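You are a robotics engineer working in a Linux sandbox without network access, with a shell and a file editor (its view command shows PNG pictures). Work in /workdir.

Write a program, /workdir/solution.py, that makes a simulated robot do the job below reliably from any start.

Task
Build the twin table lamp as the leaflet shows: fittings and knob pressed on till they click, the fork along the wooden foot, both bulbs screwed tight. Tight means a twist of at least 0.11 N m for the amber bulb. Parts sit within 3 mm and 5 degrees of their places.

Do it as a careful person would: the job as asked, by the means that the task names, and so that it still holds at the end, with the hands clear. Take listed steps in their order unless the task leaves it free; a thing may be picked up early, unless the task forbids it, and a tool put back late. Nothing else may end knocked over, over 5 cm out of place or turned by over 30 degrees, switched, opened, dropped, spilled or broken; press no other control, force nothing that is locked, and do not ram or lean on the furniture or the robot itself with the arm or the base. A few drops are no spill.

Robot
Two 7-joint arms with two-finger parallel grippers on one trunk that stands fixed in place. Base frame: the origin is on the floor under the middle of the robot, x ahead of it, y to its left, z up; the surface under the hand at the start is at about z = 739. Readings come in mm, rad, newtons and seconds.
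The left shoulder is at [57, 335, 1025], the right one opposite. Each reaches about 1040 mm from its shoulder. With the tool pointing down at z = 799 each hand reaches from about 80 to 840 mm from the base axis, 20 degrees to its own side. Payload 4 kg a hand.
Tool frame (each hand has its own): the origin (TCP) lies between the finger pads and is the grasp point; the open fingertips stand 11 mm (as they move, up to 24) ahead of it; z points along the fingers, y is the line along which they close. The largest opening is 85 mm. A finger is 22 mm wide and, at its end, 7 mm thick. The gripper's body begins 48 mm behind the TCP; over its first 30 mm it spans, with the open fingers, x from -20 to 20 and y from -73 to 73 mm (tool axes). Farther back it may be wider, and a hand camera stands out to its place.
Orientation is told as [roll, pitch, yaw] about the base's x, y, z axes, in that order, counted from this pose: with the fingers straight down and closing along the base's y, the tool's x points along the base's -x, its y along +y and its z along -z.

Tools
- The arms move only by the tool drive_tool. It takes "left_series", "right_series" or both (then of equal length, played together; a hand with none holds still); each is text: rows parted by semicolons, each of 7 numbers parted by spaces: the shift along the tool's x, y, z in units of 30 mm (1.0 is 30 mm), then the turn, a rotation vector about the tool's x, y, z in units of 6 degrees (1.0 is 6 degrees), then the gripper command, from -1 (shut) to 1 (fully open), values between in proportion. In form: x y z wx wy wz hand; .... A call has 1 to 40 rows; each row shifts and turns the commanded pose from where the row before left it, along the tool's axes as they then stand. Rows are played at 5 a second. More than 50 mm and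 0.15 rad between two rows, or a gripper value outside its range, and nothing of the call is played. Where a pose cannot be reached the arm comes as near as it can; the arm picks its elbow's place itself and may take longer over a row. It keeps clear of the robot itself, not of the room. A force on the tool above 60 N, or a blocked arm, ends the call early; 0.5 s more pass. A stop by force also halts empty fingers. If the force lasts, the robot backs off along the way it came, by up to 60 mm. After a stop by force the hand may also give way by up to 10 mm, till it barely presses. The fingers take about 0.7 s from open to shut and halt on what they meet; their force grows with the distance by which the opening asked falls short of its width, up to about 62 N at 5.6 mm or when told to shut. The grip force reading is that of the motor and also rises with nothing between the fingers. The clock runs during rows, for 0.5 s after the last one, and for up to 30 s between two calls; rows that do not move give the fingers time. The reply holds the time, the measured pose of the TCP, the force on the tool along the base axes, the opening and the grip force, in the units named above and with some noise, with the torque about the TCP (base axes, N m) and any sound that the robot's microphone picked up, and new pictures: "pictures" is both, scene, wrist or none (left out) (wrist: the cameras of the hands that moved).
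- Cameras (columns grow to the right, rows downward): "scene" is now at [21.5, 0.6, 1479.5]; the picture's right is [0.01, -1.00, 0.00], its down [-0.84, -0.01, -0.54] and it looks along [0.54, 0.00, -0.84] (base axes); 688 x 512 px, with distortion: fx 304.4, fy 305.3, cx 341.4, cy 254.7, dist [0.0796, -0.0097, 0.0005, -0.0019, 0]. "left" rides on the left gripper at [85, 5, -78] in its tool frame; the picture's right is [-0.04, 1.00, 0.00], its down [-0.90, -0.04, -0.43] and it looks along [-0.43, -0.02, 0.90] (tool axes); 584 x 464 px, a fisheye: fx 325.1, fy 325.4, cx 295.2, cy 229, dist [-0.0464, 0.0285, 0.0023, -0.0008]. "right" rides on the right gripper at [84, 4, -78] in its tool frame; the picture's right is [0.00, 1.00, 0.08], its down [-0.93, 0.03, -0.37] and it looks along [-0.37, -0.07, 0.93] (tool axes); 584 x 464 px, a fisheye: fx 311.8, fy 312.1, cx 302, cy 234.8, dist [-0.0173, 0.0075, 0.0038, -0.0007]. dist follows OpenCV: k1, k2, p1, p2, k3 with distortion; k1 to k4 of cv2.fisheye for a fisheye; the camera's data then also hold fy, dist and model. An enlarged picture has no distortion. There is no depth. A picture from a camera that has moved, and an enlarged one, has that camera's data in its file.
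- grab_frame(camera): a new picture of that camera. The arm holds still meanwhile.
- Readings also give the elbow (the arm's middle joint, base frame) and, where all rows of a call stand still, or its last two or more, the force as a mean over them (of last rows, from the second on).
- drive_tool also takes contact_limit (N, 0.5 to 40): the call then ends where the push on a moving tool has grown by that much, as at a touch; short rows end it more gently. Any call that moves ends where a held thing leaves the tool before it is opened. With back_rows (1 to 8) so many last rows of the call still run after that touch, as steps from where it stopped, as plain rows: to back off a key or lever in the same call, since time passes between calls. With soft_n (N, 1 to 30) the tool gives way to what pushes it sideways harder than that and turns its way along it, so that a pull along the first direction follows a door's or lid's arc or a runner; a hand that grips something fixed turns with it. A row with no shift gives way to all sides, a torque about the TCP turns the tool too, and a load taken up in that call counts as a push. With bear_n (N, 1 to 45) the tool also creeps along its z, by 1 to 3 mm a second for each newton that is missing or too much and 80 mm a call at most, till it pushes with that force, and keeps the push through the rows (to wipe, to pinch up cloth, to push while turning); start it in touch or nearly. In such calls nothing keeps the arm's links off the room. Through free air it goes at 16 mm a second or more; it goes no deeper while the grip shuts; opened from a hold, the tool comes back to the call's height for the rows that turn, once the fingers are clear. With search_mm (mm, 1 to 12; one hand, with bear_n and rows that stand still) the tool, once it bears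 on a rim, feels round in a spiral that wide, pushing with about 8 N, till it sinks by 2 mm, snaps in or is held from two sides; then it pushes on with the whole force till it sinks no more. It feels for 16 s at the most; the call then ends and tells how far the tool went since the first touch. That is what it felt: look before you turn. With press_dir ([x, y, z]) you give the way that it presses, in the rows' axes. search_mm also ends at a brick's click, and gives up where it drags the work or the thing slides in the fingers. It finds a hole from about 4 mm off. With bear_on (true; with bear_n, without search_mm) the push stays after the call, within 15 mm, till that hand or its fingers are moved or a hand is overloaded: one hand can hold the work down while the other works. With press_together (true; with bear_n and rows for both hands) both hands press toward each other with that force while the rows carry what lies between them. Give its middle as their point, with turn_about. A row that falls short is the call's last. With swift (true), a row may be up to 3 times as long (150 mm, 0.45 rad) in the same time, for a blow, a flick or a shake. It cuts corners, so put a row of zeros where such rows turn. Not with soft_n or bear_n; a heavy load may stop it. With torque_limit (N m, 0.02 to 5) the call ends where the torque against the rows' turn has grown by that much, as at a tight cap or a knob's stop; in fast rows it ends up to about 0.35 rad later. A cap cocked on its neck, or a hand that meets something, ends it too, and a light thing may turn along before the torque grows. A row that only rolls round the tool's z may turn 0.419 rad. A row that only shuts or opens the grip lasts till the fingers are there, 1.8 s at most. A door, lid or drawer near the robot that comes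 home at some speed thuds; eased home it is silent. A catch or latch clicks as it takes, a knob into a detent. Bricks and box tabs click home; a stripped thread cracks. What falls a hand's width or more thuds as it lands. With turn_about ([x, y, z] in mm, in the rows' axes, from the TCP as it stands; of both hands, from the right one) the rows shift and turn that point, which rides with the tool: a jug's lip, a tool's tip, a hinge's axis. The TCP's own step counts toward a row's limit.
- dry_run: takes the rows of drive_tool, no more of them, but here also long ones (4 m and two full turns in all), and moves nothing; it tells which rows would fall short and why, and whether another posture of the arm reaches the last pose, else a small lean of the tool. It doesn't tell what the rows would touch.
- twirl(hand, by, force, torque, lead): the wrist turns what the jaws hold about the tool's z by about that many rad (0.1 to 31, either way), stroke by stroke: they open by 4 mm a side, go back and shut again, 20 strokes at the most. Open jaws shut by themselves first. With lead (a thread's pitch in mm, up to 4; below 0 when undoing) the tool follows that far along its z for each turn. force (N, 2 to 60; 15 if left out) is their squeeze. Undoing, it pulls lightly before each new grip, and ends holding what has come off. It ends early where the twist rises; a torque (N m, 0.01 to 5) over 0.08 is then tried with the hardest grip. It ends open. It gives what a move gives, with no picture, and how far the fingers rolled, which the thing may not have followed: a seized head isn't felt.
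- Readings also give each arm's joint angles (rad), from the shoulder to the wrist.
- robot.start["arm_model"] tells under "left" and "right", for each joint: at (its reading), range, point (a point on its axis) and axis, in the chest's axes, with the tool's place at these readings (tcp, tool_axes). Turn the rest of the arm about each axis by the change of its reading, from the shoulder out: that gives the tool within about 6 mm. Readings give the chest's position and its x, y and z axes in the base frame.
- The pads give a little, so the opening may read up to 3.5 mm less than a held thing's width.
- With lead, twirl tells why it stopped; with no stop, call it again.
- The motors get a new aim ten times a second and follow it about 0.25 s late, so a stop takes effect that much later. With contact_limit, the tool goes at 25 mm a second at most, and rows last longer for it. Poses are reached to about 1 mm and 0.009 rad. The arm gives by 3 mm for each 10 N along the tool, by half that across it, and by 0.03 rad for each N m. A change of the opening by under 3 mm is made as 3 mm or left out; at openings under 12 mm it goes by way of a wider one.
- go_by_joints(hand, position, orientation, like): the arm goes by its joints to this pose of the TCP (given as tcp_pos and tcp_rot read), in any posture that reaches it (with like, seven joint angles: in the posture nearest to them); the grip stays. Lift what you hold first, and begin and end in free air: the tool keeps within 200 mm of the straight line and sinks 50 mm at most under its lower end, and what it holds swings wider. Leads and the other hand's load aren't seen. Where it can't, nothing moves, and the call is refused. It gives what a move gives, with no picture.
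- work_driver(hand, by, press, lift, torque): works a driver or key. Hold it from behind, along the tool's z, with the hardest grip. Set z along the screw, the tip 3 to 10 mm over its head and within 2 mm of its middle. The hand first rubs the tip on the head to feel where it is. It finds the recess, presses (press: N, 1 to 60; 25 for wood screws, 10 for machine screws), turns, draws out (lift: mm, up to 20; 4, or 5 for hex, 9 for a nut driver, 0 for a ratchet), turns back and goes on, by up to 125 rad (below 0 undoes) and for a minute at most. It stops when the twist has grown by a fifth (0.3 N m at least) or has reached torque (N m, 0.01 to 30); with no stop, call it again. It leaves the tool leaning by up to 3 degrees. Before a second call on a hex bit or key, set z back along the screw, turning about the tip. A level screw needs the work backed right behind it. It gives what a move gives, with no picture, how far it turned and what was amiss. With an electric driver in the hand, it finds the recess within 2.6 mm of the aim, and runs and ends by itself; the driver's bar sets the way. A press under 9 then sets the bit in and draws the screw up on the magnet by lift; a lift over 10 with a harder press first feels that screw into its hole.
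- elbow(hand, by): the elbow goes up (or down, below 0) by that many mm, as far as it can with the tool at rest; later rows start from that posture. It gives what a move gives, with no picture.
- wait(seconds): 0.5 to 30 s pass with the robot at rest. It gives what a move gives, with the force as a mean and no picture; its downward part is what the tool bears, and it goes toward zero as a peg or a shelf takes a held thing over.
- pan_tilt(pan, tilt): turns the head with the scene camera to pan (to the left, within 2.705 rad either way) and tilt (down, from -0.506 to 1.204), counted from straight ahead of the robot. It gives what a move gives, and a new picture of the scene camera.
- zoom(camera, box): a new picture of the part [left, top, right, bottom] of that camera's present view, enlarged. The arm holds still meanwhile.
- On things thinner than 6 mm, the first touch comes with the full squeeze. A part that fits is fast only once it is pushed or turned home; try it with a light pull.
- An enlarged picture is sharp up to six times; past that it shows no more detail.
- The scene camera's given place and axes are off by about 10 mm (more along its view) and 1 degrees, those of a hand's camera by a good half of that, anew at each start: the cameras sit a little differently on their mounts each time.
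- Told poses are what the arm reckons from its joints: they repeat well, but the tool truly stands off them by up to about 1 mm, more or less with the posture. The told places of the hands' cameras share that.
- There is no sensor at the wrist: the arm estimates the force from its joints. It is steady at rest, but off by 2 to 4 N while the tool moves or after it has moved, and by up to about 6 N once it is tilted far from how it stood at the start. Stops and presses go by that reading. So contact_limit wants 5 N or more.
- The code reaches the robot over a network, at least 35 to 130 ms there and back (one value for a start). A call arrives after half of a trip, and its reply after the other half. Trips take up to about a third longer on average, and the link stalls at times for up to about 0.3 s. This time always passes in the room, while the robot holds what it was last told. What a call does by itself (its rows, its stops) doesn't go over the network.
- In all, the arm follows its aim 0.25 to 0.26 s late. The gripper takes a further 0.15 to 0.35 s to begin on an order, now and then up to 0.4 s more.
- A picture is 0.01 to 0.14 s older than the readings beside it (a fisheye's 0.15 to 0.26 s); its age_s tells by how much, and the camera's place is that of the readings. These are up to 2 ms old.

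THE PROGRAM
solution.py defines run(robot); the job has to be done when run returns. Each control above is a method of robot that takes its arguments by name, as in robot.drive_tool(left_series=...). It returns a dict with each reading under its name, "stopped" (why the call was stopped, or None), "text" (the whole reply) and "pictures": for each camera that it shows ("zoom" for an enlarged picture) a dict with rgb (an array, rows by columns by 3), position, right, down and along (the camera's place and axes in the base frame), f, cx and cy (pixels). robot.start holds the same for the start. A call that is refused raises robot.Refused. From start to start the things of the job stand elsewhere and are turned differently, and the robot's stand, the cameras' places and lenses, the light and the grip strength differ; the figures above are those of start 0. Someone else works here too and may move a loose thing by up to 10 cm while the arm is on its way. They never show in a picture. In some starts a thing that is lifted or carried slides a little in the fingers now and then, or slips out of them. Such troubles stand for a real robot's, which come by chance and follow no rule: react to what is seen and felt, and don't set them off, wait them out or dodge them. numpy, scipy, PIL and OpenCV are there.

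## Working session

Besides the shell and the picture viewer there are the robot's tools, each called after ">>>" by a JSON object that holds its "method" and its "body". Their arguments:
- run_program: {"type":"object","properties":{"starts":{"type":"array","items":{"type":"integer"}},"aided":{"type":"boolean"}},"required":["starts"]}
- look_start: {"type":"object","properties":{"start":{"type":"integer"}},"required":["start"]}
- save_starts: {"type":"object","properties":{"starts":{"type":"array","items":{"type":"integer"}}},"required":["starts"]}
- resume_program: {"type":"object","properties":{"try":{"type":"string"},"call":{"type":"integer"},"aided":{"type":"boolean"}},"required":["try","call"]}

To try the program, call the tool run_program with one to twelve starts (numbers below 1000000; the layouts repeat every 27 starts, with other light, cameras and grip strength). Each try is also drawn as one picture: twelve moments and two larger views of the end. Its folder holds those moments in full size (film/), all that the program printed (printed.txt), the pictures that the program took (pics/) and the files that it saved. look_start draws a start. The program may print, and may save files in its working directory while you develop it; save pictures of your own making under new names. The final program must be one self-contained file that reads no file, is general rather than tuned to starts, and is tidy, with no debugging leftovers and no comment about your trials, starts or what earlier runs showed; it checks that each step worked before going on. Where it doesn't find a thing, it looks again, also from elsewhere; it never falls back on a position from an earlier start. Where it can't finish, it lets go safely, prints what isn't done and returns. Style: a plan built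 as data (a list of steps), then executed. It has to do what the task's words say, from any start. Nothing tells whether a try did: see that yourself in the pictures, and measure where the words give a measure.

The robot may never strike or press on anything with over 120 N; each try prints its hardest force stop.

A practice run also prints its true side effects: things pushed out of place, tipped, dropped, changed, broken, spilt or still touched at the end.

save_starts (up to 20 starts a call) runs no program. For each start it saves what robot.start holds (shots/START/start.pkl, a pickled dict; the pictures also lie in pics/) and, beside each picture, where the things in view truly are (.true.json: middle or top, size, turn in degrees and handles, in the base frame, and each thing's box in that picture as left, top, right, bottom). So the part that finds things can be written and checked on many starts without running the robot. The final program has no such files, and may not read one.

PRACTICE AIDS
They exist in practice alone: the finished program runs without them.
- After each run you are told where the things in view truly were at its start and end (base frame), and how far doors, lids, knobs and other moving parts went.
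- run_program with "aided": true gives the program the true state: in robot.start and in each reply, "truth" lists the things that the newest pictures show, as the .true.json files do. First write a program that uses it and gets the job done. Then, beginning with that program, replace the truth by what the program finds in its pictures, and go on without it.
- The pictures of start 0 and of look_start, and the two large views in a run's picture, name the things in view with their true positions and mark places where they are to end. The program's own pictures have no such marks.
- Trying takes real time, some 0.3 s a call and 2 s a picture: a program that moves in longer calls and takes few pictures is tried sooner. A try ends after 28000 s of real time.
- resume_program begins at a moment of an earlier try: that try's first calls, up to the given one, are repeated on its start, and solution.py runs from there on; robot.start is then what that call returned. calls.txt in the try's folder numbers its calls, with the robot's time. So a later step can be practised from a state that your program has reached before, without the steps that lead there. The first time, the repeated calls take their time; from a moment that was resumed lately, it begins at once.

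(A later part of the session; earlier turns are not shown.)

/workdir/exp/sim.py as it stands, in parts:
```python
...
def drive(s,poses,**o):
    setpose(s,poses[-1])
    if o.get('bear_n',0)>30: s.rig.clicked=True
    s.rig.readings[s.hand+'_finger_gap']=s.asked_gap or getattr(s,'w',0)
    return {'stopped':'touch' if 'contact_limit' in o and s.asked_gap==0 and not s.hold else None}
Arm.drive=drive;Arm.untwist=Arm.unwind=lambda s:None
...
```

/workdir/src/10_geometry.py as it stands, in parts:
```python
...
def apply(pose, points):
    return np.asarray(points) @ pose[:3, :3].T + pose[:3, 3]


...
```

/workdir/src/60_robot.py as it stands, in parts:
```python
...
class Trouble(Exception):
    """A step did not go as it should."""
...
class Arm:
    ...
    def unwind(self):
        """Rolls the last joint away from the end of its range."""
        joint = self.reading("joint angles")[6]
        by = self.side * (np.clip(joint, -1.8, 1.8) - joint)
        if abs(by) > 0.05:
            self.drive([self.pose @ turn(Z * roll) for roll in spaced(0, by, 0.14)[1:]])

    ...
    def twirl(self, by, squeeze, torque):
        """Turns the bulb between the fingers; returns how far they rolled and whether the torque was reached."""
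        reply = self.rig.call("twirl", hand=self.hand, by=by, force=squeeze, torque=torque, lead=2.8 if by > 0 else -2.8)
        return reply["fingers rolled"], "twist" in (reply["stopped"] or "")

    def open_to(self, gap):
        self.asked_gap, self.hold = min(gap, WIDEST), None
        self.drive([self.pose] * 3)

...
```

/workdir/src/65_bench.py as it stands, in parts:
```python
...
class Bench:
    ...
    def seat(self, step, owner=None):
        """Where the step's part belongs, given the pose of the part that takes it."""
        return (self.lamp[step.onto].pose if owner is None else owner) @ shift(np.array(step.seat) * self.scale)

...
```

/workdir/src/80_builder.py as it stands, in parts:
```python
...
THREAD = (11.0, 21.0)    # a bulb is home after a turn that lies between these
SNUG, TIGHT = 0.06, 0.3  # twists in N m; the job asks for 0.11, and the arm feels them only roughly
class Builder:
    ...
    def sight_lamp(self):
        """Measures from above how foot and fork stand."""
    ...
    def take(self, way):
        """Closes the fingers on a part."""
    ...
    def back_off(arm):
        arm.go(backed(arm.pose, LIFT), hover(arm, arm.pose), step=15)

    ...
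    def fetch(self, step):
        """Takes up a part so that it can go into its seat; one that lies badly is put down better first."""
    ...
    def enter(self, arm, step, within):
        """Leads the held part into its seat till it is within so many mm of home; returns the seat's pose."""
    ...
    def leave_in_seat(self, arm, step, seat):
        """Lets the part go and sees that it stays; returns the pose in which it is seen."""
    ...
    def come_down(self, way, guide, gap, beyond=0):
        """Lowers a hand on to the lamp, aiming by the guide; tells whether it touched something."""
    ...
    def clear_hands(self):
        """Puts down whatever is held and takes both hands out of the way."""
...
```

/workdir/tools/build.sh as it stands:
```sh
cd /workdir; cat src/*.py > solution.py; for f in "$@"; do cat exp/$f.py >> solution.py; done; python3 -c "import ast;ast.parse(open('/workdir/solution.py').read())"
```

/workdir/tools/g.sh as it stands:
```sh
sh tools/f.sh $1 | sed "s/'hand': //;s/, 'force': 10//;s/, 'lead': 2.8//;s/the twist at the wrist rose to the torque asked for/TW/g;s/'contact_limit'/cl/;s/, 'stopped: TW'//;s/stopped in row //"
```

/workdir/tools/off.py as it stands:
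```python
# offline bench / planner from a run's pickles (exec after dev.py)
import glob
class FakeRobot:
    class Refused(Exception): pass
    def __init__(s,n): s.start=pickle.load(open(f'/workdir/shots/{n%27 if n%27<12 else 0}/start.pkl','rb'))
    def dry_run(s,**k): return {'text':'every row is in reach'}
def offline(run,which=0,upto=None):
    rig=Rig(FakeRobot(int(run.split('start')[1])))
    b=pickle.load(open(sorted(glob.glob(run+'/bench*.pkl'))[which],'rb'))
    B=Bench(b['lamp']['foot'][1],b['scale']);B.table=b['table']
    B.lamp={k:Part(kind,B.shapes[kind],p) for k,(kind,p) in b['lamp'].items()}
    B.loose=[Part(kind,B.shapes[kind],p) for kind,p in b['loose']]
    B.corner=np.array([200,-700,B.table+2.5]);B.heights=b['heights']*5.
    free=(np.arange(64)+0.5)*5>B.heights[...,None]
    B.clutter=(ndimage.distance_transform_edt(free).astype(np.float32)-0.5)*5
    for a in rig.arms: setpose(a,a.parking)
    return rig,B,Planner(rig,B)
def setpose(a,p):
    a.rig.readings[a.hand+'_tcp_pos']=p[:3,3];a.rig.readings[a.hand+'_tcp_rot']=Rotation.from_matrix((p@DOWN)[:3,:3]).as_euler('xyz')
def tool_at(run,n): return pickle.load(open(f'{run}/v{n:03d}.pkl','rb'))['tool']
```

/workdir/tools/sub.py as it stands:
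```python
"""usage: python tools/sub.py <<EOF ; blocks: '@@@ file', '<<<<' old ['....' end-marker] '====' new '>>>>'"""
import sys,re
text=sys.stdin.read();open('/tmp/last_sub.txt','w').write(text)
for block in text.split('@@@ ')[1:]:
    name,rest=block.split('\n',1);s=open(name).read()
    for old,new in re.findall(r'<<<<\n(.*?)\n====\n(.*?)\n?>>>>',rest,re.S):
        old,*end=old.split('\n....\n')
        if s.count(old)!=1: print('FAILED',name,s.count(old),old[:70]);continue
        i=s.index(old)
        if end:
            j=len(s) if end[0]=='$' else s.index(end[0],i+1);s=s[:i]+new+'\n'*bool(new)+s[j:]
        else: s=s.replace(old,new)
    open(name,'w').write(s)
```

```bash
cd /workdir && python tools/sub.py <<'EOF'
@@@ src/80_builder.py
<<<<
apply(pose, Z * self.bench.shapes[step.kind].top)
====
apply(pose, 2 * self.bench.shapes[step.kind].middle)
>>>>
<<<<
        self.rolled = 0.0  # how far the present bulb has been turned
====
        self.tight = False  # whether the present bulb has been tightened
>>>>
<<<<
            arm, self.rolled = self.fetch(step), 0.0
....
    def ways_to_turn(self, step):
====
            arm = self.fetch(step)
            self.leave_in_seat(arm, step, self.enter(arm, step, 11 * self.bench.scale))
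        if not self.tight:
            self.turn_bulb(step, *self.ways_to_turn(step))
        self.clear_hands()
        self.sight_lamp()
        if not self.tight:
            raise Trouble(f"the {step.name} does not get tight")

    def turn_bulb(self, step, steadying, turning):
        arm, bulb = turning.arm, turning.hold.part
        self.take(steadying)
        if self.come_down(turning, self.bench.lamp[step.onto], turning.hold.opening):
            raise Trouble(f"the fingers met something on their way to the {step.name}")
        self.tight = self.run_down(arm) and self.tighten(arm)
        bulb.pose = self.bench.seat(step)
        arm.open_to(turning.hold.opening)
        self.back_off(arm)
        arm.unwind()

>>>>
<<<<
    def run_down(self, arm):
....
    @staticmethod
    def tighten(arm):
====
    @staticmethod
    def run_down(arm):
        """Turns a bulb gently and tells whether it got home; one that jams on the way is cocked, and is undone."""
        rolled = 0.0
        for torque in (SNUG, SNUG, 2 * SNUG, 3 * SNUG):
            rolled += arm.twirl(THREAD[1] - rolled, 10, torque)[0]
            if rolled > THREAD[0]:
                return True
        arm.twirl(-THREAD[1], 25, 2 * TIGHT)
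        return False

>>>>
<<<<
        self.rig.clicked, self.rolled = False, 0.0
====
        self.rig.clicked = self.tight = False
>>>>
@@@ exp/sim.py
<<<<
b.rolled=0
====
b.tight=False
>>>>
EOF
(OMP_NUM_THREADS=1 python exp/sim.py 0:0 1:0 2:0 3:0 31:0 5:0 > /tmp/a.txt 2>&1 &  OMP_NUM_THREADS=1 python exp/sim.py 6:0 7:0 8:0 9:0 10:0 11:0 > /tmp/b.txt 2>&1; wait); tail -n 8 /tmp/a.txt /tmp/b.txt
```

```text
==> /tmp/a.txt <==
0:0 [355, 72, 49] |kn 2 |st 0 |fo 4 |ca 1 |ho 1 |ho 2 |bu 4 turn_bulb4 |bu 12 turn_bulb5 |sh 0 |sh 0 |fo 34s
1:0 [523, -19, 10] |kn 1 |st 0 |fo 4 |ca 3 |ho 0 |ho 0 |bu 4 turn_bulb4 |bu 10 turn_bulb7 |sh 1 |sh 2 |fo 38s
2:0 [598, 6, -87] |kn 1 |st 0 |fo 5 |ca 1 |ho 0 |ho 0 |bu 20 5 turn_bulb7 |bu 2 4 turn_bulb5 |sh 2 |sh 2 |fo 48s
3:0 [586, 85, -80] |kn 1 |st 0 |fo 4 |ca 1 |ho 1 |ho 0 |bu 4 turn_bulb5 |bu 3 5 turn_bulb7 |sh 1 |sh 1 |fo 46s
31:0 [489, -75, -179] |kn 1 |st 0 |fo 4 |ca 1 |ho 0 |ho 2 |bu 4 turn_bulb4 |bu 6 turn_bulb4 |sh 0 |sh 2 |fo 34s
5:0 [531, 33, 84] |kn 1 |st 0 |fo 4 |ca 1 |ho 1 |ho 2 |bu 5 turn_bulb4 |bu 10 turn_bulb4 |sh 0 |sh 1 |fo 36s

==> /tmp/b.txt <==
6:0 [599, 17, -91] |kn 2 |st 0 |fo 5 |ca 1 |ho 0 |ho 2 |bu 4 turn_bulb5 |bu 13 turn_bulb7 |sh 2 |sh 1 |fo 45s
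7:0 [425, 59, -87] |kn 1 |st 0 |fo 3 |ca 1 |ho 0 |ho 1 |bu 4 turn_bulb4 |bu 5 turn_bulb4 |sh 0 |sh 0 |fo 42s
8:0 [577, 51, -90] |kn 1 |st 0 |fo 4 |ca 3 |ho 0 |ho 2 |bu 7 turn_bulb4 |bu 10 turn_bulb6 |sh 1 |sh 0 |fo 48s
9:0 [565, 56, -175] |kn 2 |st 0 |fo 6 |ca 1 |ho 0 |ho 1 |bu 7 turn_bulb8 |bu 28 turn_bulb6 |sh 0 |sh 1 |fo 34s
10:0 [552, 29, -36] |kn 2 |st 0 |fo 4 |ca 1 |ho 1 |ho 2 |bu 4 turn_bulb5 |bu 8 turn_bulb5 |sh 1 |sh 0 |fo 43s
11:0 [420, -76, 145] |kn 1 |st 0 |fo 3 |ca 1 |ho 0 |ho 0 |bu 4 turn_bulb6 |bu 4 turn_bulb4 |sh 0 |sh 0 |fo 42s
```

```bash
cd /workdir && sh tools/build.sh dbg && python -c "import solution"
```

```text
(no output)
```

>>> {"method": "run_program", "body": {"starts": [58,34,37,38,54,60]}}

```text
start 58: the program ran to its end; ended at 946 s after 402 calls; force stops 0; side effects: none; picture: runs/023_start58/film.png
truly, at the start (base frame, mm): wooden lamp foot middle [489.0, -75.0, 771.0], turned -179.0 degrees; drilled pipe shade middle [488.0, 149.0, 777.0], turned 102.0 degrees; drilled pipe shade middle [724.0, 202.0, 777.0], turned 35.0 degrees; black dimmer knob middle [699.0, -365.0, 751.0], turned 22.0 degrees; white stem pipe middle [569.0, 69.0, 782.0], turned -71.0 degrees; grey pipe fork middle [740.0, -33.0, 796.0], turned -101.0 degrees; red end cap middle [646.0, -144.0, 752.0], turned -77.0 degrees; black lamp holder middle [426.0, -325.0, 766.0], turned -156.0 degrees; amber bulb middle [655.0, 2.0, 757.0], turned 148.0 degrees; black lamp holder middle [606.0, -335.0, 767.0], turned -119.0 degrees; amber bulb middle [747.0, -161.0, 757.0], turned 62.0 degrees; blue gland nut middle [529.0, 266.0, 767.0], turned -106.0 degrees; white cable gland middle [579.0, 252.0, 763.0], turned -106.0 degrees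; opal bulb middle [632.0, 237.0, 775.0], turned -106.0 degrees; drilled parts block middle [579.0, 252.0, 754.0], turned -106.0 degrees; cream lamp holder middle [482.0, 329.0, 762.0], turned -84.0 degrees
truly, at the end (base frame, mm): wooden lamp foot middle [489.0, -75.0, 771.0], turned -180.0 degrees; drilled pipe shade middle [427.0, -86.0, 946.0], turned 87.0 degrees; drilled pipe shade middle [550.0, -86.0, 946.0], turned -25.0 degrees; black dimmer knob middle [431.0, -47.0, 786.0], turned 66.0 degrees; white stem pipe middle [489.0, -87.0, 819.0], turned -87.0 degrees; grey pipe fork middle [489.0, -87.0, 873.0], turned 180.0 degrees; red end cap middle [489.0, -87.0, 900.0], turned -122.0 degrees; black lamp holder middle [427.0, -87.0, 918.0], turned -125.0 degrees; amber bulb middle [550.0, -86.0, 955.0], turned 70.0 degrees; black lamp holder middle [551.0, -87.0, 918.0], turned 107.0 degrees; amber bulb middle [427.0, -87.0, 955.0], turned 57.0 degrees; black lamp body middle [668.0, 642.0, 803.0], turned -29.0 degrees; cream lamp holder middle [482.0, 329.0, 762.0], turned -84.0 degrees; slim shade jar middle [707.0, 414.0, 786.0], turned -62.0 degrees; silver reflector cone middle [638.0, 341.0, 759.0], turned 110.0 degrees; blue gland nut middle [529.0, 266.0, 767.0], turned -106.0 degrees
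The lamp is built.

start 34: the program ran to its end; ended at 1277 s after 575 calls; force stops 1, the hardest at 72 N; side effects: none; picture: runs/023_start34/film.png
truly, at the start (base frame, mm): wooden lamp foot middle [426.0, 59.0, 760.0], turned -87.0 degrees; drilled pipe shade middle [341.0, 248.0, 766.0], turned -122.0 degrees; drilled pipe shade middle [581.0, -12.0, 766.0], turned -176.0 degrees; black dimmer knob middle [672.0, 189.0, 742.0], turned -167.0 degrees; white stem pipe middle [474.0, 193.0, 771.0], turned -135.0 degrees; grey pipe fork middle [688.0, 64.0, 785.0], turned -103.0 degrees; red end cap middle [606.0, 115.0, 743.0], turned -110.0 degrees; black lamp holder middle [716.0, -125.0, 756.0], turned -137.0 degrees; amber bulb middle [404.0, -124.0, 747.0], turned 166.0 degrees; black lamp holder middle [494.0, -243.0, 756.0], turned -25.0 degrees; amber bulb middle [706.0, -236.0, 747.0], turned -93.0 degrees; opal bulb middle [587.0, 334.0, 764.0], turned -105.0 degrees; four-hole block middle [552.0, -136.0, 742.0], turned -114.0 degrees; blue gland nut middle [487.0, 361.0, 757.0], turned -105.0 degrees; white cable gland middle [536.0, 348.0, 753.0], turned -105.0 degrees; drilled parts block middle [536.0, 348.0, 744.0], turned -105.0 degrees
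truly, at the end (base frame, mm): wooden lamp foot middle [388.0, -42.0, 760.0], turned -93.0 degrees; drilled pipe shade middle [403.0, 17.0, 929.0], turned -151.0 degrees; drilled pipe shade middle [396.0, -102.0, 929.0], turned -109.0 degrees; black dimmer knob middle [358.0, -96.0, 775.0], turned 152.0 degrees; white stem pipe middle [400.0, -42.0, 807.0], turned -166.0 degrees; grey pipe fork middle [400.0, -42.0, 860.0], turned -93.0 degrees; red end cap middle [400.0, -42.0, 885.0], turned -170.0 degrees; black lamp holder middle [403.0, 18.0, 902.0], turned -113.0 degrees; amber bulb middle [403.0, 17.0, 938.0], turned -173.0 degrees; black lamp holder middle [397.0, -102.0, 902.0], turned -3.0 degrees; amber bulb middle [397.0, -102.0, 938.0], turned -124.0 degrees; cream lamp holder middle [501.0, 478.0, 752.0], turned -97.0 degrees; silver reflector cone middle [600.0, 471.0, 748.0], turned 76.0 degrees; blue gland nut middle [487.0, 361.0, 757.0], turned -105.0 degrees; slim shade jar middle [714.0, 567.0, 781.0], turned -64.0 degrees; white cable gland middle [536.0, 348.0, 753.0], turned -105.0 degrees
cap: the cap is not where it was
second bulb: the left arm stopped short: stopped in row 32 (left hand): the force on the tool passed its limit at 72 N (the readings are from after the stop); the commanded pose is now the measured one
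second bulb: the left arm stopped short: out of reach
second bulb: the left arm stopped short: out of reach
The lamp is built.

start 37: the program ran to its end; ended at 951 s after 399 calls; force stops 0; side effects: none; picture: runs/023_start37/film.png
truly, at the start (base frame, mm): wooden lamp foot middle [552.0, 29.0, 760.0], turned -36.0 degrees; drilled pipe shade middle [419.0, 168.0, 767.0], turned -83.0 degrees; drilled pipe shade middle [720.0, 196.0, 767.0], turned -53.0 degrees; black dimmer knob middle [751.0, -61.0, 743.0], turned -168.0 degrees; white stem pipe middle [565.0, 203.0, 771.0], turned -59.0 degrees; grey pipe fork middle [725.0, 98.0, 779.0], turned 61.0 degrees; red end cap middle [548.0, 273.0, 743.0], turned -165.0 degrees; black lamp holder middle [489.0, -186.0, 756.0], turned -139.0 degrees; amber bulb middle [780.0, -239.0, 747.0], turned 148.0 degrees; black lamp holder middle [771.0, -139.0, 756.0], turned 164.0 degrees; amber bulb middle [706.0, -252.0, 747.0], turned -61.0 degrees; blue gland nut middle [512.0, 359.0, 757.0], turned -96.0 degrees; opal bulb middle [611.0, 348.0, 765.0], turned -96.0 degrees; white cable gland middle [560.0, 354.0, 753.0], turned -96.0 degrees; drilled parts block middle [560.0, 354.0, 745.0], turned -96.0 degrees; cream lamp holder middle [474.0, 429.0, 753.0], turned -75.0 degrees
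truly, at the end (base frame, mm): wooden lamp foot middle [553.0, 30.0, 760.0], turned -36.0 degrees; drilled pipe shade middle [512.0, 72.0, 924.0], turned -98.0 degrees; drilled pipe shade middle [606.0, 6.0, 924.0], turned -68.0 degrees; black dimmer knob middle [581.0, -23.0, 775.0], turned -154.0 degrees; white stem pipe middle [559.0, 39.0, 806.0], turned -75.0 degrees; grey pipe fork middle [559.0, 39.0, 856.0], turned -35.0 degrees; red end cap middle [559.0, 39.0, 881.0], turned 135.0 degrees; black lamp holder middle [606.0, 5.0, 898.0], turned -125.0 degrees; amber bulb middle [512.0, 72.0, 932.0], turned -6.0 degrees; black lamp holder middle [512.0, 72.0, 898.0], turned -165.0 degrees; amber bulb middle [606.0, 5.0, 932.0], turned 90.0 degrees; cream lamp holder middle [474.0, 429.0, 753.0], turned -75.0 degrees; blue gland nut middle [512.0, 359.0, 757.0], turned -96.0 degrees; slim shade jar middle [711.0, 554.0, 779.0], turned -141.0 degrees; white cable gland middle [560.0, 354.0, 753.0], turned -96.0 degrees; opal bulb middle [611.0, 348.0, 765.0], turned -96.0 degrees
The lamp is built.

start 38: the program ran to its end; ended at 955 s after 387 calls; force stops 0; side effects: none; picture: runs/023_start38/film.png
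truly, at the start (base frame, mm): wooden lamp foot middle [420.0, -77.0, 758.0], turned 145.0 degrees; drilled pipe shade middle [368.0, 201.0, 765.0], turned -40.0 degrees; drilled pipe shade middle [465.0, 129.0, 765.0], turned 98.0 degrees; black dimmer knob middle [621.0, -5.0, 740.0], turned 78.0 degrees; white stem pipe middle [553.0, 65.0, 769.0], turned -102.0 degrees; grey pipe fork middle [659.0, 138.0, 783.0], turned 9.0 degrees; red end cap middle [626.0, -128.0, 741.0], turned -179.0 degrees; black lamp holder middle [657.0, -337.0, 754.0], turned -2.0 degrees; amber bulb middle [719.0, -261.0, 745.0], turned -50.0 degrees; black lamp holder middle [444.0, -246.0, 754.0], turned -66.0 degrees; amber bulb middle [579.0, -29.0, 745.0], turned -37.0 degrees; four-hole block middle [593.0, -225.0, 741.0], turned -88.0 degrees; blue gland nut middle [532.0, 280.0, 755.0], turned -82.0 degrees; white cable gland middle [581.0, 287.0, 751.0], turned -82.0 degrees; opal bulb middle [633.0, 295.0, 763.0], turned -82.0 degrees; peg block middle [659.0, 138.0, 750.0], turned -119.0 degrees
truly, at the end (base frame, mm): wooden lamp foot middle [419.0, -78.0, 758.0], turned 145.0 degrees; drilled pipe shade middle [364.0, -54.0, 925.0], turned -55.0 degrees; drilled pipe shade middle [460.0, -121.0, 924.0], turned 87.0 degrees; black dimmer knob middle [389.0, -24.0, 773.0], turned 92.0 degrees; white stem pipe middle [412.0, -87.0, 805.0], turned -130.0 degrees; grey pipe fork middle [412.0, -87.0, 856.0], turned -35.0 degrees; red end cap middle [412.0, -87.0, 881.0], turned 122.0 degrees; black lamp holder middle [364.0, -53.0, 898.0], turned 43.0 degrees; amber bulb middle [364.0, -54.0, 934.0], turned 82.0 degrees; black lamp holder middle [461.0, -121.0,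 898.0], turned -48.0 degrees; amber bulb middle [461.0, -121.0, 933.0], turned 48.0 degrees; slim shade jar middle [650.0, 451.0, 774.0], turned -40.0 degrees; black lamp body middle [647.0, 671.0, 789.0], turned -61.0 degrees; cream lamp holder middle [542.0, 367.0, 750.0], turned -119.0 degrees; silver reflector cone middle [608.0, 368.0, 749.0], turned 73.0 degrees; blue gland nut middle [532.0, 280.0, 755.0], turned -82.0 degrees
The lamp is built.

start 54: the program ran to its end; ended at 853 s after 368 calls; force stops 0; side effects: none; picture: runs/023_start54/film.png
truly, at the start (base frame, mm): wooden lamp foot middle [354.0, 72.0, 766.0], turned 49.0 degrees; drilled pipe shade middle [580.0, 73.0, 772.0], turned -175.0 degrees; drilled pipe shade middle [591.0, 199.0, 772.0], turned 179.0 degrees; black dimmer knob middle [698.0, -44.0, 748.0], turned 87.0 degrees; white stem pipe middle [512.0, 232.0, 777.0], turned -114.0 degrees; grey pipe fork middle [742.0, 101.0, 790.0], turned -73.0 degrees; red end cap middle [654.0, 145.0, 749.0], turned -53.0 degrees; black lamp holder middle [741.0, -167.0, 762.0], turned -96.0 degrees; amber bulb middle [608.0, -258.0, 753.0], turned -73.0 degrees; black lamp holder middle [499.0, -148.0, 762.0], turned 49.0 degrees; amber bulb middle [716.0, -95.0, 753.0], turned 179.0 degrees; opal bulb middle [637.0, 282.0, 770.0], turned -141.0 degrees; white cable gland middle [605.0, 323.0, 759.0], turned -141.0 degrees; blue gland nut middle [574.0, 361.0, 763.0], turned -141.0 degrees; drilled parts block middle [605.0, 323.0, 750.0], turned -141.0 degrees; grey wall plate middle [723.0, 358.0, 788.0], turned -61.0 degrees
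truly, at the end (base frame, mm): wooden lamp foot middle [355.0, 73.0, 766.0], turned 49.0 degrees; drilled pipe shade middle [384.0, 124.0, 930.0], turned -159.0 degrees; drilled pipe shade middle [309.0, 36.0, 930.0], turned 149.0 degrees; black dimmer knob middle [410.0, 97.0, 781.0], turned 147.0 degrees; white stem pipe middle [346.0, 80.0, 812.0], turned -144.0 degrees; grey pipe fork middle [346.0, 80.0, 862.0], turned -131.0 degrees; red end cap middle [346.0, 80.0, 887.0], turned -24.0 degrees; black lamp holder middle [384.0, 124.0, 904.0], turned -50.0 degrees; amber bulb middle [384.0, 124.0, 939.0], turned -76.0 degrees; black lamp holder middle [308.0, 36.0, 904.0], turned -32.0 degrees; amber bulb middle [308.0, 36.0, 939.0], turned -84.0 degrees; cream lamp holder middle [576.0, 474.0, 758.0], turned -47.0 degrees; slim shade jar middle [706.0, 531.0, 789.0], turned -74.0 degrees; blue gland nut middle [574.0, 361.0, 763.0], turned -141.0 degrees; silver reflector cone middle [641.0, 432.0, 756.0], turned 40.0 degrees; white cable gland middle [605.0, 323.0, 759.0], turned -141.0 degrees
The lamp is built.

start 60: the program ran to its end; ended at 1180 s after 515 calls; force stops 0; side effects: none; picture: runs/023_start60/film.png
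truly, at the start (base frame, mm): wooden lamp foot middle [597.0, 17.0, 767.0], turned -91.0 degrees; drilled pipe shade middle [660.0, 168.0, 773.0], turned 96.0 degrees; drilled pipe shade middle [763.0, 199.0, 773.0], turned 47.0 degrees; black dimmer knob middle [734.0, -77.0, 749.0], turned 139.0 degrees; white stem pipe middle [467.0, 147.0, 778.0], turned -131.0 degrees; grey pipe fork middle [745.0, 79.0, 785.0], turned 151.0 degrees; red end cap middle [630.0, 276.0, 750.0], turned -141.0 degrees; black lamp holder middle [456.0, 64.0, 763.0], turned 180.0 degrees; amber bulb middle [411.0, -11.0, 754.0], turned 162.0 degrees; black lamp holder middle [601.0, -280.0, 763.0], turned -39.0 degrees; amber bulb middle [742.0, -240.0, 754.0], turned 6.0 degrees; blue gland nut middle [530.0, 289.0, 764.0], turned -60.0 degrees; white cable gland middle [572.0, 314.0, 760.0], turned -60.0 degrees; drilled parts block middle [572.0, 314.0, 752.0], turned -60.0 degrees; opal bulb middle [616.0, 340.0, 771.0], turned -60.0 degrees; cream lamp holder middle [570.0, 402.0, 759.0], turned -119.0 degrees
truly, at the end (base frame, mm): wooden lamp foot middle [602.0, 5.0, 767.0], turned -91.0 degrees; drilled pipe shade middle [613.0, -54.0, 931.0], turned 80.0 degrees; drilled pipe shade middle [613.0, 62.0, 931.0], turned 32.0 degrees; black dimmer knob middle [575.0, -49.0, 782.0], turned 153.0 degrees; white stem pipe middle [613.0, 5.0, 813.0], turned -142.0 degrees; grey pipe fork middle [613.0, 5.0, 863.0], turned 89.0 degrees; red end cap middle [613.0, 5.0, 888.0], turned 174.0 degrees; black lamp holder middle [612.0, -53.0, 905.0], turned 165.0 degrees; amber bulb middle [612.0, -53.0, 940.0], turned -122.0 degrees; black lamp holder middle [613.0, 63.0, 905.0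], turned -9.0 degrees; amber bulb middle [613.0, 63.0, 940.0], turned -129.0 degrees; cream lamp holder middle [570.0, 402.0, 759.0], turned -119.0 degrees; silver reflector cone middle [637.0, 418.0, 757.0], turned 101.0 degrees; opal bulb middle [616.0, 340.0, 771.0], turned -60.0 degrees; slim shade jar middle [756.0, 499.0, 786.0], turned -140.0 degrees; white cable gland middle [572.0, 314.0, 760.0], turned -60.0 degrees
cap: the cap is not where it was
first holder: the first holder does not show in its seat
The lamp is built.
```

```bash
cd /workdir; awk '/STEP screw_in first/,/STEP set_on first/' runs/023_start34/log.txt | grep -v "^found" | sed "s/'hand': //;s/the twist at the wrist rose to the torque asked for/TW/g;s/'contact_limit'/cl/" | cut -c1-215 | awk '/STEP screw_in second/,0' | head -75
```

```text
STEP screw_in second bulb call 370 cpu 96
 #371 r t 798.7 [471.4 -560.5 1019.8] F [-1. -1. -0.3] gap 85.2 J [-0.2 0.4 0.5 1.4 -0.2 1.3 0.7] 
 #372 dry_run l every row is in reach
 #373 dry_run r every row is in reach
 #374 dry_run l every row is in reach
 #375 dry_run l every row is in reach
way 244 left cost 4.9 width 35 lean 15 -56 [416.6 -119.7 764.1] [442.3 127.7 956. ]
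 #376 l t 808.6 [430.2 -112. 927.5] F [-3.8 5.2 3.8] gap 48.0 J [0.5 0.9 -0.8 1. 0.4 1.4 1.7] stopped in row 32 (left hand): the force on the tool passed its limit at 72 N (the readings are from after the stop) ['st
TROUBLE the left arm stopped short: stopped in row 32 (left hand): the force on the tool passed its limit at 72 N (the readings are from after the stop); the commanded pose is now the measured one
 #377 l t 811.2 [444.8 -108. 986.8] F [-1.2 0.9 0.6] gap 47.2 J [0.5 0.9 -0.8 0.8 0.3 1.6 1.8] ['stops so far: 1, the hardest at 72 N']
 #378 l t 818.0 [468.7 560.7 1018.5] F [-0.7 1.1 -0.9] gap 47.2 J [-0.5 0.4 0. 1.4 0. 1.3 0.5] ['stops so far: 1, the hardest at 72 N']
 #379 l t 820.4 [439. 319.3 1039.3] F [-0.2 1.5 0.9] gap 85.2 J [-0.1 0.1 -0.2 1.8 0. 1.2 -0. ] ['stops so far: 1, the hardest at 72 N']
 #381 l t 822.2 [570.1 330.7 1038.9] F [-0.6 1.2 1.2] gap 85.2 J [-0.1 0.2 -0.1 1.7 0.1 0.8 -0. ] ['stops so far: 1, the hardest at 72 N']
 #383 l t 824.2 [720.4 320.1 1039.2] F [-0.1 0.7 1.2] gap 85.2 J [-0.1 0.6 -0.1 1.2 0.1 0.9 -0.1] ['stops so far: 1, the hardest at 72 N']
 #385 l t 826.7 [718.8 79.7 1039.4] F [-0.2 1.1 0.9] gap 85.2 J [0.4 0.7 -0.1 1. 0.3 1.1 -0.5] ['stops so far: 1, the hardest at 72 N']
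 #387 l t 828.7 [570.1 90.3 1039.2] F [0.2 1.3 0. ] gap 85.2 J [0.5 0.4 -0. 1.5 0.3 0.9 -0.7] ['stops so far: 1, the hardest at 72 N']
 #389 l t 830.8 [409.4 80.3 1039.2] F [-0.2 1.3 0.5] gap 85.2 J [0.7 0.2 -0.1 1.8 0.3 1. -0.9] ['stops so far: 1, the hardest at 72 N']
 #391 l t 834.2 [469. 560.1 1019.2] F [-1. 0. 0.7] gap 85.2 J [-0.3 0.4 0.3 1.4 -0.1 1.3 0.6] ['stops so far: 1, the hardest at 72 N']
 #392 r t 836.6 [439.1 -320.2 1038.9] F [-1. 0.1 -1.1] gap 85.2 J [0.3 0.1 0.3 1.8 -0. 1.2 0. ] ['stops so far: 1, the hardest at 72 N']
 #394 r t 838.4 [570.5 -329.9 1039.8] F [-2.4 0.6 -1.1] gap 85.2 J [0.2 0.2 0.3 1.7 -0.1 0.8 0.1] ['stops so far: 1, the hardest at 72 N']
 #396 r t 840.5 [719.6 -319.8 1038.5] F [-2. 1.4 -0.6] gap 85.2 J [0.2 0.6 0.3 1.2 -0.2 0.9 0.1] ['stops so far: 1, the hardest at 72 N']
 #398 r t 842.9 [720.4 -80.2 1039.2] F [-0.3 1.4 -4.2] gap 85.2 J [0.6 0.7 0.4 1. -0.1 1.1 -0.3] ['stops so far: 1, the hardest at 72 N']
 #400 r t 844.9 [569.8 -89.7 1038.6] F [0.5 0.5 0.3] gap 85.2 J [0.9 0.4 0.4 1.5 0. 0.9 -0.5] ['stops so far: 1, the hardest at 72 N']
 #402 r t 847.0 [409.9 -79.9 1039.4] F [-0.2 -1. -1.8] gap 85.2 J [1.1 0.1 0.4 1.8 0.2 1. -0.8] ['stops so far: 1, the hardest at 72 N']
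 #404 r t 853.4 [483.2 -111.6 1008.8] F [-0.9 0. 0.1] gap 85.2 J [0.4 0.4 -0.1 1.4 0. 1.3 2.3] ['stops so far: 1, the hardest at 72 N']
 #406 r t 857.5 [549.9 -160. 1012.4] F [-3. 0.7 0.2] gap 85.2 J [0.1 0.6 0.1 1.3 -0.5 1.4 1.7] ['stops so far: 1, the hardest at 72 N']
 #408 r t 861.7 [494.5 -92.7 1011.9] F [-1.3 0. -0.1] gap 85.2 J [0.8 0.2 0.4 1.9 -0.1 0.6 0. ] ['stops so far: 1, the hardest at 72 N']
 #410 r t 865.8 [654. -229.7 970.9] F [-1.9 0.6 -1. ] gap 85.2 J [0.2 0.8 0.5 0.9 -0.7 1.6 -0.5] ['stops so far: 1, the hardest at 72 N']
 #412 r t 868.4 [555.5 -20.9 1007.7] F [1.2 -0.3 0. ] gap 85.2 J [1.2 0.8 0.9 1.1 -0.1 1.4 -1.2] ['stops so far: 1, the hardest at 72 N']
 #414 r t 872.4 [528. -195.5 1001.6] F [-1.9 2. -0.5] gap 85.2 J [1. 0.5 1.1 1.6 -0.6 1.2 -1.7] ['stops so far: 1, the hardest at 72 N']
 #416 r t 877.1 [468.2 -559.6 1019.8] F [-1.8 -0.5 -0.3] gap 85.2 J [-0.1 0.4 0.7 1.5 -0.3 1.3 0.8] ['stops so far: 1, the hardest at 72 N']
 #417 l t 881.5 [523.7 215.4 992.7] F [-1.2 1.5 0. ] gap 85.2 J [0.6 0.5 0.6 1.5 -0.3 1.3 -2. ] ['stops so far: 1, the hardest at 72 N']
 #419 l t 885.5 [575.7 74. 1017.2] F [-0.8 1.1 0.3] gap 85.2 J [0.9 0.7 0.5 1.1 0.2 1.3 -1.4] ['stops so far: 1, the hardest at 72 N']
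 #421 l t 888.1 [672.2 270.7 933.4] F [-1.4 1.7 -1.2] gap 85.2 J [-0.1 0.9 0.1 0.9 -0.5 1.5 -0.6] ['stops so far: 1, the hardest at 72 N']
 #423 l t 892.2 [552.1 91.8 1018.4] F [0.3 0.5 -0.3] gap 85.2 J [0.4 0.3 -0. 1.7 0. 0.7 -0. ] ['stops so far: 1, the hardest at 72 N']
 #425 l t 897.0 [481.8 -96. 945.3] F [1.5 -2.2 24.1] gap 85.2 J [0.9 0.9 -0.2 0.9 0.5 1.5 0.6] ['stops so far: 1, the hardest at 72 N']
TROUBLE the left arm stopped short: out of reach
 #426 l t 903.3 [469.2 560.8 1017. ] F [-1.2 1. 1. ] gap 85.2 J [-0.3 0.4 0.4 1.5 -0.1 1.2 0.7] ['stops so far: 1, the hardest at 72 N']
TROUBLE the left arm stopped short: out of reach
 #427 l t 905.8 [439.8 259.7 1039.7] F [-0.5 2.2 0. ] gap 85.2 J [0.3 0.1 0.1 1.7 -0. 1.2 -0.2] ['stops so far: 1, the hardest at 72 N']
 #429 l t 907.7 [570.5 269.9 1039. ] F [-0.7 1.8 -0.1] gap 85.2 J [0.3 0.2 0.1 1.7 0. 0.8 -0.1] ['stops so far: 1, the hardest at 72 N']
 #431 l t 909.7 [720.1 260.3 1039.1] F [0.2 1.1 -0.4] gap 85.2 J [0.2 0.6 0.2 1.2 -0.1 0.9 -0.1] ['stops so far: 1, the hardest at 72 N']
 #433 l t 912.2 [719.5 20. 1038.7] F [-0.9 1.9 0.7] gap 85.2 J [0.6 0.8 0.2 0.8 0. 1.2 -0.5] ['stops so far: 1, the hardest at 72 N']
 #435 l t 914.2 [570.1 30.4 1038.8] F [-0.1 0.9 -0.4] gap 85.2 J [0.8 0.5 0.2 1.4 0.1 1. -0.7] ['stops so far: 1, the hardest at 72 N']
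 #437 l t 916.2 [410.1 19.6 1039.8] F [1. 1.2 0.9] gap 85.2 J [1. 0.2 0.2 1.6 0.2 1.1 -0.9] ['stops so far: 1, the hardest at 72 N']
 #439 l t 920.1 [471.9 560.8 1023.1] F [-1.2 1.2 -0.9] gap 85.2 J [-0.1 0.4 0.6 1.4 -0.3 1.3 0.8] ['stops so far: 1, the hardest at 72 N']
 #440 r t 922.6 [439.2 -259.8 1038.7] F [-1.9 -1.2 -0.6] gap 85.2 J [0.6 0.1 0.5 1.8 -0.1 1.2 -0.1] ['stops so far: 1, the hardest at 72 N']
 #442 r t 924.5 [570.1 -269. 1039.1] F [-2.6 -1.2 -0.8] gap 85.2 J [0.6 0.2 0.5 1.7 -0.1 0.8 -0. ] ['stops so far: 1, the hardest at 72 N']
 #444 r t 926.5 [720.5 -260.9 1039.6] F [-0.7 1. -0.8] gap 85.2 J [0.4 0.6 0.5 1.2 -0.3 0.9 0.1] ['stops so far: 1, the hardest at 72 N']
 #446 r t 929.0 [720.2 -19.2 1039.1] F [-0.7 0.1 -0.3] gap 85.2 J [0.7 0.8 0.5 0.8 -0.2 1.2 -0.4] ['stops so far: 1, the hardest at 72 N']
 #448 r t 931.0 [570.1 -29.4 1039. ] F [0.9 1.9 -1.7] gap 85.2 J [1. 0.5 0.6 1.4 -0.1 1. -0.5] ['stops so far: 1, the hardest at 72 N']
 #450 r t 933.1 [409.8 -19.7 1039.2] F [1.2 0.7 0.9] gap 85.2 J [1.4 0.3 0.6 1.7 0. 1. -0.8] ['stops so far: 1, the hardest at 72 N']
 #452 r t 939.5 [484.5 -59.4 1008.6] F [-1.4 -0.5 -1.5] gap 85.2 J [0.6 0.5 -0. 1.3 0. 1.3 2.4] ['stops so far: 1, the hardest at 72 N']
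 #454 r t 943.5 [555. -100.3 1012.7] F [-2.8 -0.2 -0.4] gap 85.2 J [0.3 0.6 0.1 1.2 -0.5 1.4 1.7] ['stops so far: 1, the hardest at 72 N']
 #456 r t 947.0 [442. 97.3 953.9] F [-1. 0.3 1. ] gap 85.2 J [1.2 0.8 0.4 1.1 0.1 1.4 0.8] ['stops so far: 1, the hardest at 72 N']
 #458 r t 951.9 [494.1 -39.1 1012. ] F [-2.4 0. -0.4] gap 85.2 J [1.1 0.3 0.6 1.8 -0.2 0.7 0.1] ['stops so far: 1, the hardest at 72 N']
 #460 r t 955.9 [666.1 -159. 969.4] F [-2.4 0. -0.5] gap 85.2 J [0.3 0.9 0.6 0.8 -0.8 1.7 -0.6] ['stops so far: 1, the hardest at 72 N']
 #462 r t 958.5 [548.5 38.3 1008.7] F [-0.5 -1.2 -0.3] gap 85.2 J [1.2 0.9 1. 0.9 -0.3 1.5 -1.2] ['stops so far: 1, the hardest at 72 N']
 #464 r t 962.6 [537.3 -138.2 1000.6] F [-1.7 1.2 -0.8] gap 85.2 J [1.1 0.6 1.2 1.5 -0.7 1.3 -1.7] ['stops so far: 1, the hardest at 72 N']
 #466 r t 967.2 [469.6 -559.5 1020.8] F [-0.6 0.9 -0.5] gap 85.2 J [-0. 0.5 0.8 1.4 -0.3 1.4 0.8] ['stops so far: 1, the hardest at 72 N']
 #467 l t 971.6 [534. 157.9 991.8] F [-1.2 1. 0.3] gap 85.2 J [0.9 0.6 1. 1.4 -0.5 1.4 -1.8] ['stops so far: 1, the hardest at 72 N']
 #469 l t 975.6 [574.1 12.6 1016.9] F [-0.6 2.1 0.7] gap 85.2 J [1.1 0.8 0.9 1. -0.1 1.4 -1.2] ['stops so far: 1, the hardest at 72 N']
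 #471 l t 978.3 [689. 198.6 934.6] F [-1.1 1. -1.1] gap 85.2 J [0.1 1. 0.4 0.7 -0.7 1.6 -0.5] ['stops so far: 1, the hardest at 72 N']
 #473 l t 982.3 [550. 32.8 1020. ] F [-0.2 1.9 0.4] gap 85.2 J [0.8 0.4 0.4 1.6 -0.2 0.7 0.2] ['stops so far: 1, the hardest at 72 N']
 #475 l t 986.6 [568.9 45.2 1018.6] F [-0.9 1.6 -0.5] gap 85.2 J [0.3 0.7 -0. 1.1 -0.4 1.4 1.5] ['stops so far: 1, the hardest at 72 N']
fit fit foot [457, 453] d [4.1 6.7 0. ] rot [0. 0. -5.9] m 0.04
fit fit foot [453, 457] d [0. 0.1 0. ] rot [0. 0. -0.] m 0.68
fit fit foot [453, 457] d [-0. 0.1 0. ] rot [0. 0. -0.1] m 0.37
fit follow ? [453, 457] d [-0.8 0.2 0. ] rot [0. 0. 0.1] m 0.71
fit update bulb [453, 457] d [2.7 -3.5 -0.2] rot [-0.4 -0.1 0. ] m 0.06
 #477 l t 1004.8 [470.4 560.5 1018.4] F [-0.2 0.5 -0.1] gap 85.2 J [-0.1 0.4 0.6 1.4 -0.2 1.3 0.7] ['stops so far: 1, the hardest at 72 N']
 #478 dry_run l every row is in reach
 #479 dry_run r every row is in reach
 #480 dry_run l every row is in reach
 #481 dry_run r every row is in reach
```

View /workdir/runs/023_start34/film.png

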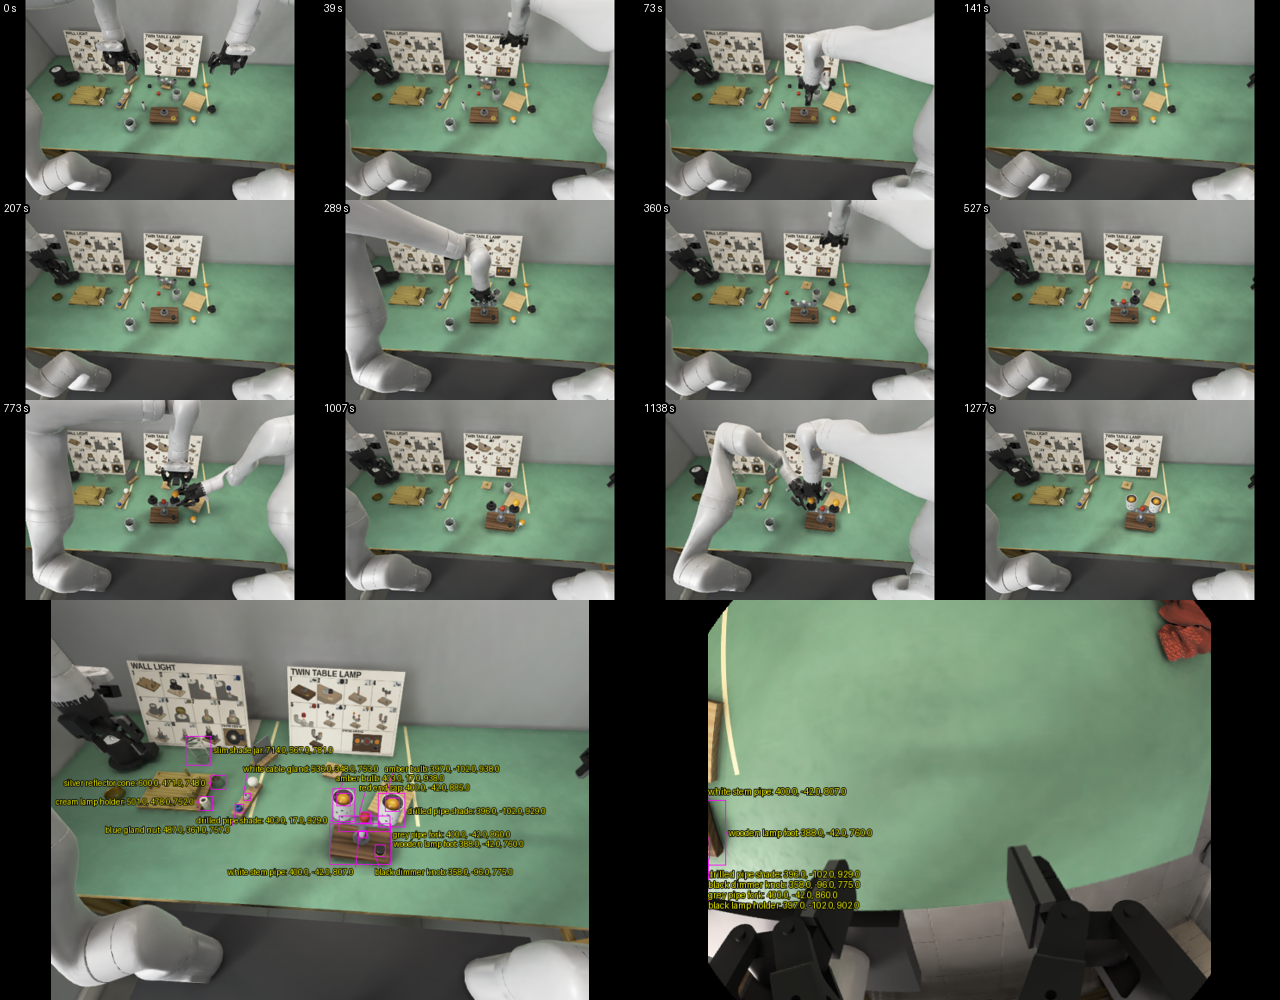

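```bash
cd /workdir && ls runs/023_start34 | grep -v "^v" ; sed -n '370,378p' runs/023_start34/calls.txt | cut -c1-200; awk '/STEP screw_in first/,/STEP screw_in second/' runs/023_start34/log.txt | grep -v "^found" | sed "s/'hand': //;s/the twist at the wrist rose to the torque asked for/TW/g;s/'contact_limit'/cl/" | cut -c1-215 | tail -24
```

```text
bench060.pkl
bench224.pkl
bench476.pkl
calls.txt
film
film.png
fits.pkl
log.txt
pics
printed.txt
solution.py
370 793.1 s zoom
371 798.7 s drive_tool
372 798.9 s dry_run
373 798.9 s dry_run
374 799.0 s dry_run
375 801.0 s dry_run
376 808.6 s drive_tool
377 811.2 s drive_tool
378 818.0 s drive_tool
fit sight holder [349] d [0.7 0.2 -0. ] rot [0. 0. 0.] m 0.61
 #350 r t 653.3 [454.2 -38.5 909.2] F [-3.4 -0.2 0. ] gap 72.8 J [0.2 0.9 0.2 1.7 -1.2 1.5 -0.4] 
fit sight holder [351] d [0.4 0.1 0. ] rot [0. 0. 0.] m 0.57
 #352 r {cl: 8} t 656.6 [444.8 -9.8 898.5] F [-1.8 -1.4 -1.1] gap 72.8 J [0.2 0.9 0.2 1.8 -1.3 1.5 -0.4] 
 #353 r t 658.4 [444.4 -10.2 898.7] F [-2.6 -1.7 -0.8] gap 53.5 J [0.2 0.9 0.2 1.8 -1.3 1.5 -0.4] 
 #354 l t 662.2 [439.3 0.2 1026. ] F [-0.1 1.6 0.2] gap 52.4 J [0.3 0.6 -0.8 1.3 0.4 1.4 -0.2] 
fit sight holder [355] d [0.1 -0.2 0. ] rot [0. 0. 0.] m 0.73
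 #356 l t 664.2 [439.8 -0.7 995.4] F [-0.3 1.2 0.7] gap 52.4 J [0.3 0.6 -0.7 1.3 0.4 1.3 -0.2] 
 #357 l t 665.2 [439.8 -0.6 994.6] F [-0.9 1.5 1. ] gap 52.4 J [0.3 0.6 -0.7 1.3 0.4 1.3 -0.2] 
 #358 l {cl: 8} t 668.1 [441. 0.4 964.2] F [-1.2 1.2 -0.4] gap 52.8 J [0.3 0.6 -0.7 1.4 0.4 1.3 -0.3] 
 #359 twirl l {'left', 'by': 21.0, 'force': 10, 'torque': 0.06, 'lead': 2.8} t 732.2 [441.9 -0.8 960.7] F [0. 0.7 0.9] gap 50.4 J [0.2 0.8 -1.1 1.4 0.7 1.4 3. ] ['fingers rolled: 12.915', 'strokes: 5']
 #360 twirl l {'left', 'by': 1.5, 'force': 25, 'torque': 0.3, 'lead': 2.8} t 756.6 [442.2 -0.8 960.7] F [-1.3 2.1 -1.1] gap 49.6 J [0.3 0.7 -0.8 1.4 0.5 1.3 2.1] TW ['fingers rolled: 0.716', 'strokes: 2', 'stopped: 
 #361 twirl l {'left', 'by': 1.5, 'force': 25, 'torque': 0.3, 'lead': 2.8} t 769.2 [442.6 -0.8 961. ] F [-1. 1. -0.9] gap 50.9 J [0.3 0.7 -0.8 1.4 0.5 1.3 2.1] TW ['fingers rolled: 0.0', 'strokes: 2', 'stopped: TW']
 #362 l t 770.4 [442.6 -0.8 961.1] F [-1. 1. -0.9] gap 50.9 J [0.3 0.7 -0.8 1.4 0.5 1.3 2.1] 
 #363 l t 772.9 [442.8 -0.6 1023.3] F [-0.9 0.2 -0.2] gap 50.9 J [0.3 0.6 -0.8 1.3 0.4 1.4 2.1] 
 #364 l t 774.1 [442.3 -0.7 1023.4] F [-1.1 1.4 -0.8] gap 50.9 J [0.3 0.6 -0.8 1.3 0.4 1.4 1.8] 
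 #365 l t 779.8 [469.1 560.1 1018.9] F [-0.6 -0.4 0. ] gap 50.9 J [-0.5 0.4 0. 1.4 -0. 1.3 0.5] 
 #366 r t 781.4 [444.5 -10.4 898.9] F [-2.4 -0.8 0.4] gap 72.8 J [0.2 0.9 0.2 1.8 -1.3 1.5 -0.4] 
 #367 r t 783.9 [462.5 -65.8 919.6] F [-4.4 -1.5 -2.5] gap 72.8 J [0.1 0.9 0.2 1.7 -1.2 1.6 -0.5] 
 #368 r t 789.1 [469.6 -560. 1021.5] F [-0.1 1.7 -2.3] gap 72.8 J [-0.2 0.4 0.5 1.4 -0.2 1.3 0.7] 
 #369 r t 793.1 [386.9 50.4 1045. ] F [-1. -0.5 0.4] gap 85.2 J [0.8 0.2 -0.1 1.7 0.1 0.8 -0.1] 
fit follow ? [370] d [0.4 -0.1 0. ] rot [0. 0. 0.5] m 0.69
fit follow ? [370] d [-1.6 -0.3 0. ] rot [0. 0. 0.5] m 0.80
STEP screw_in second bulb call 370 cpu 96
```

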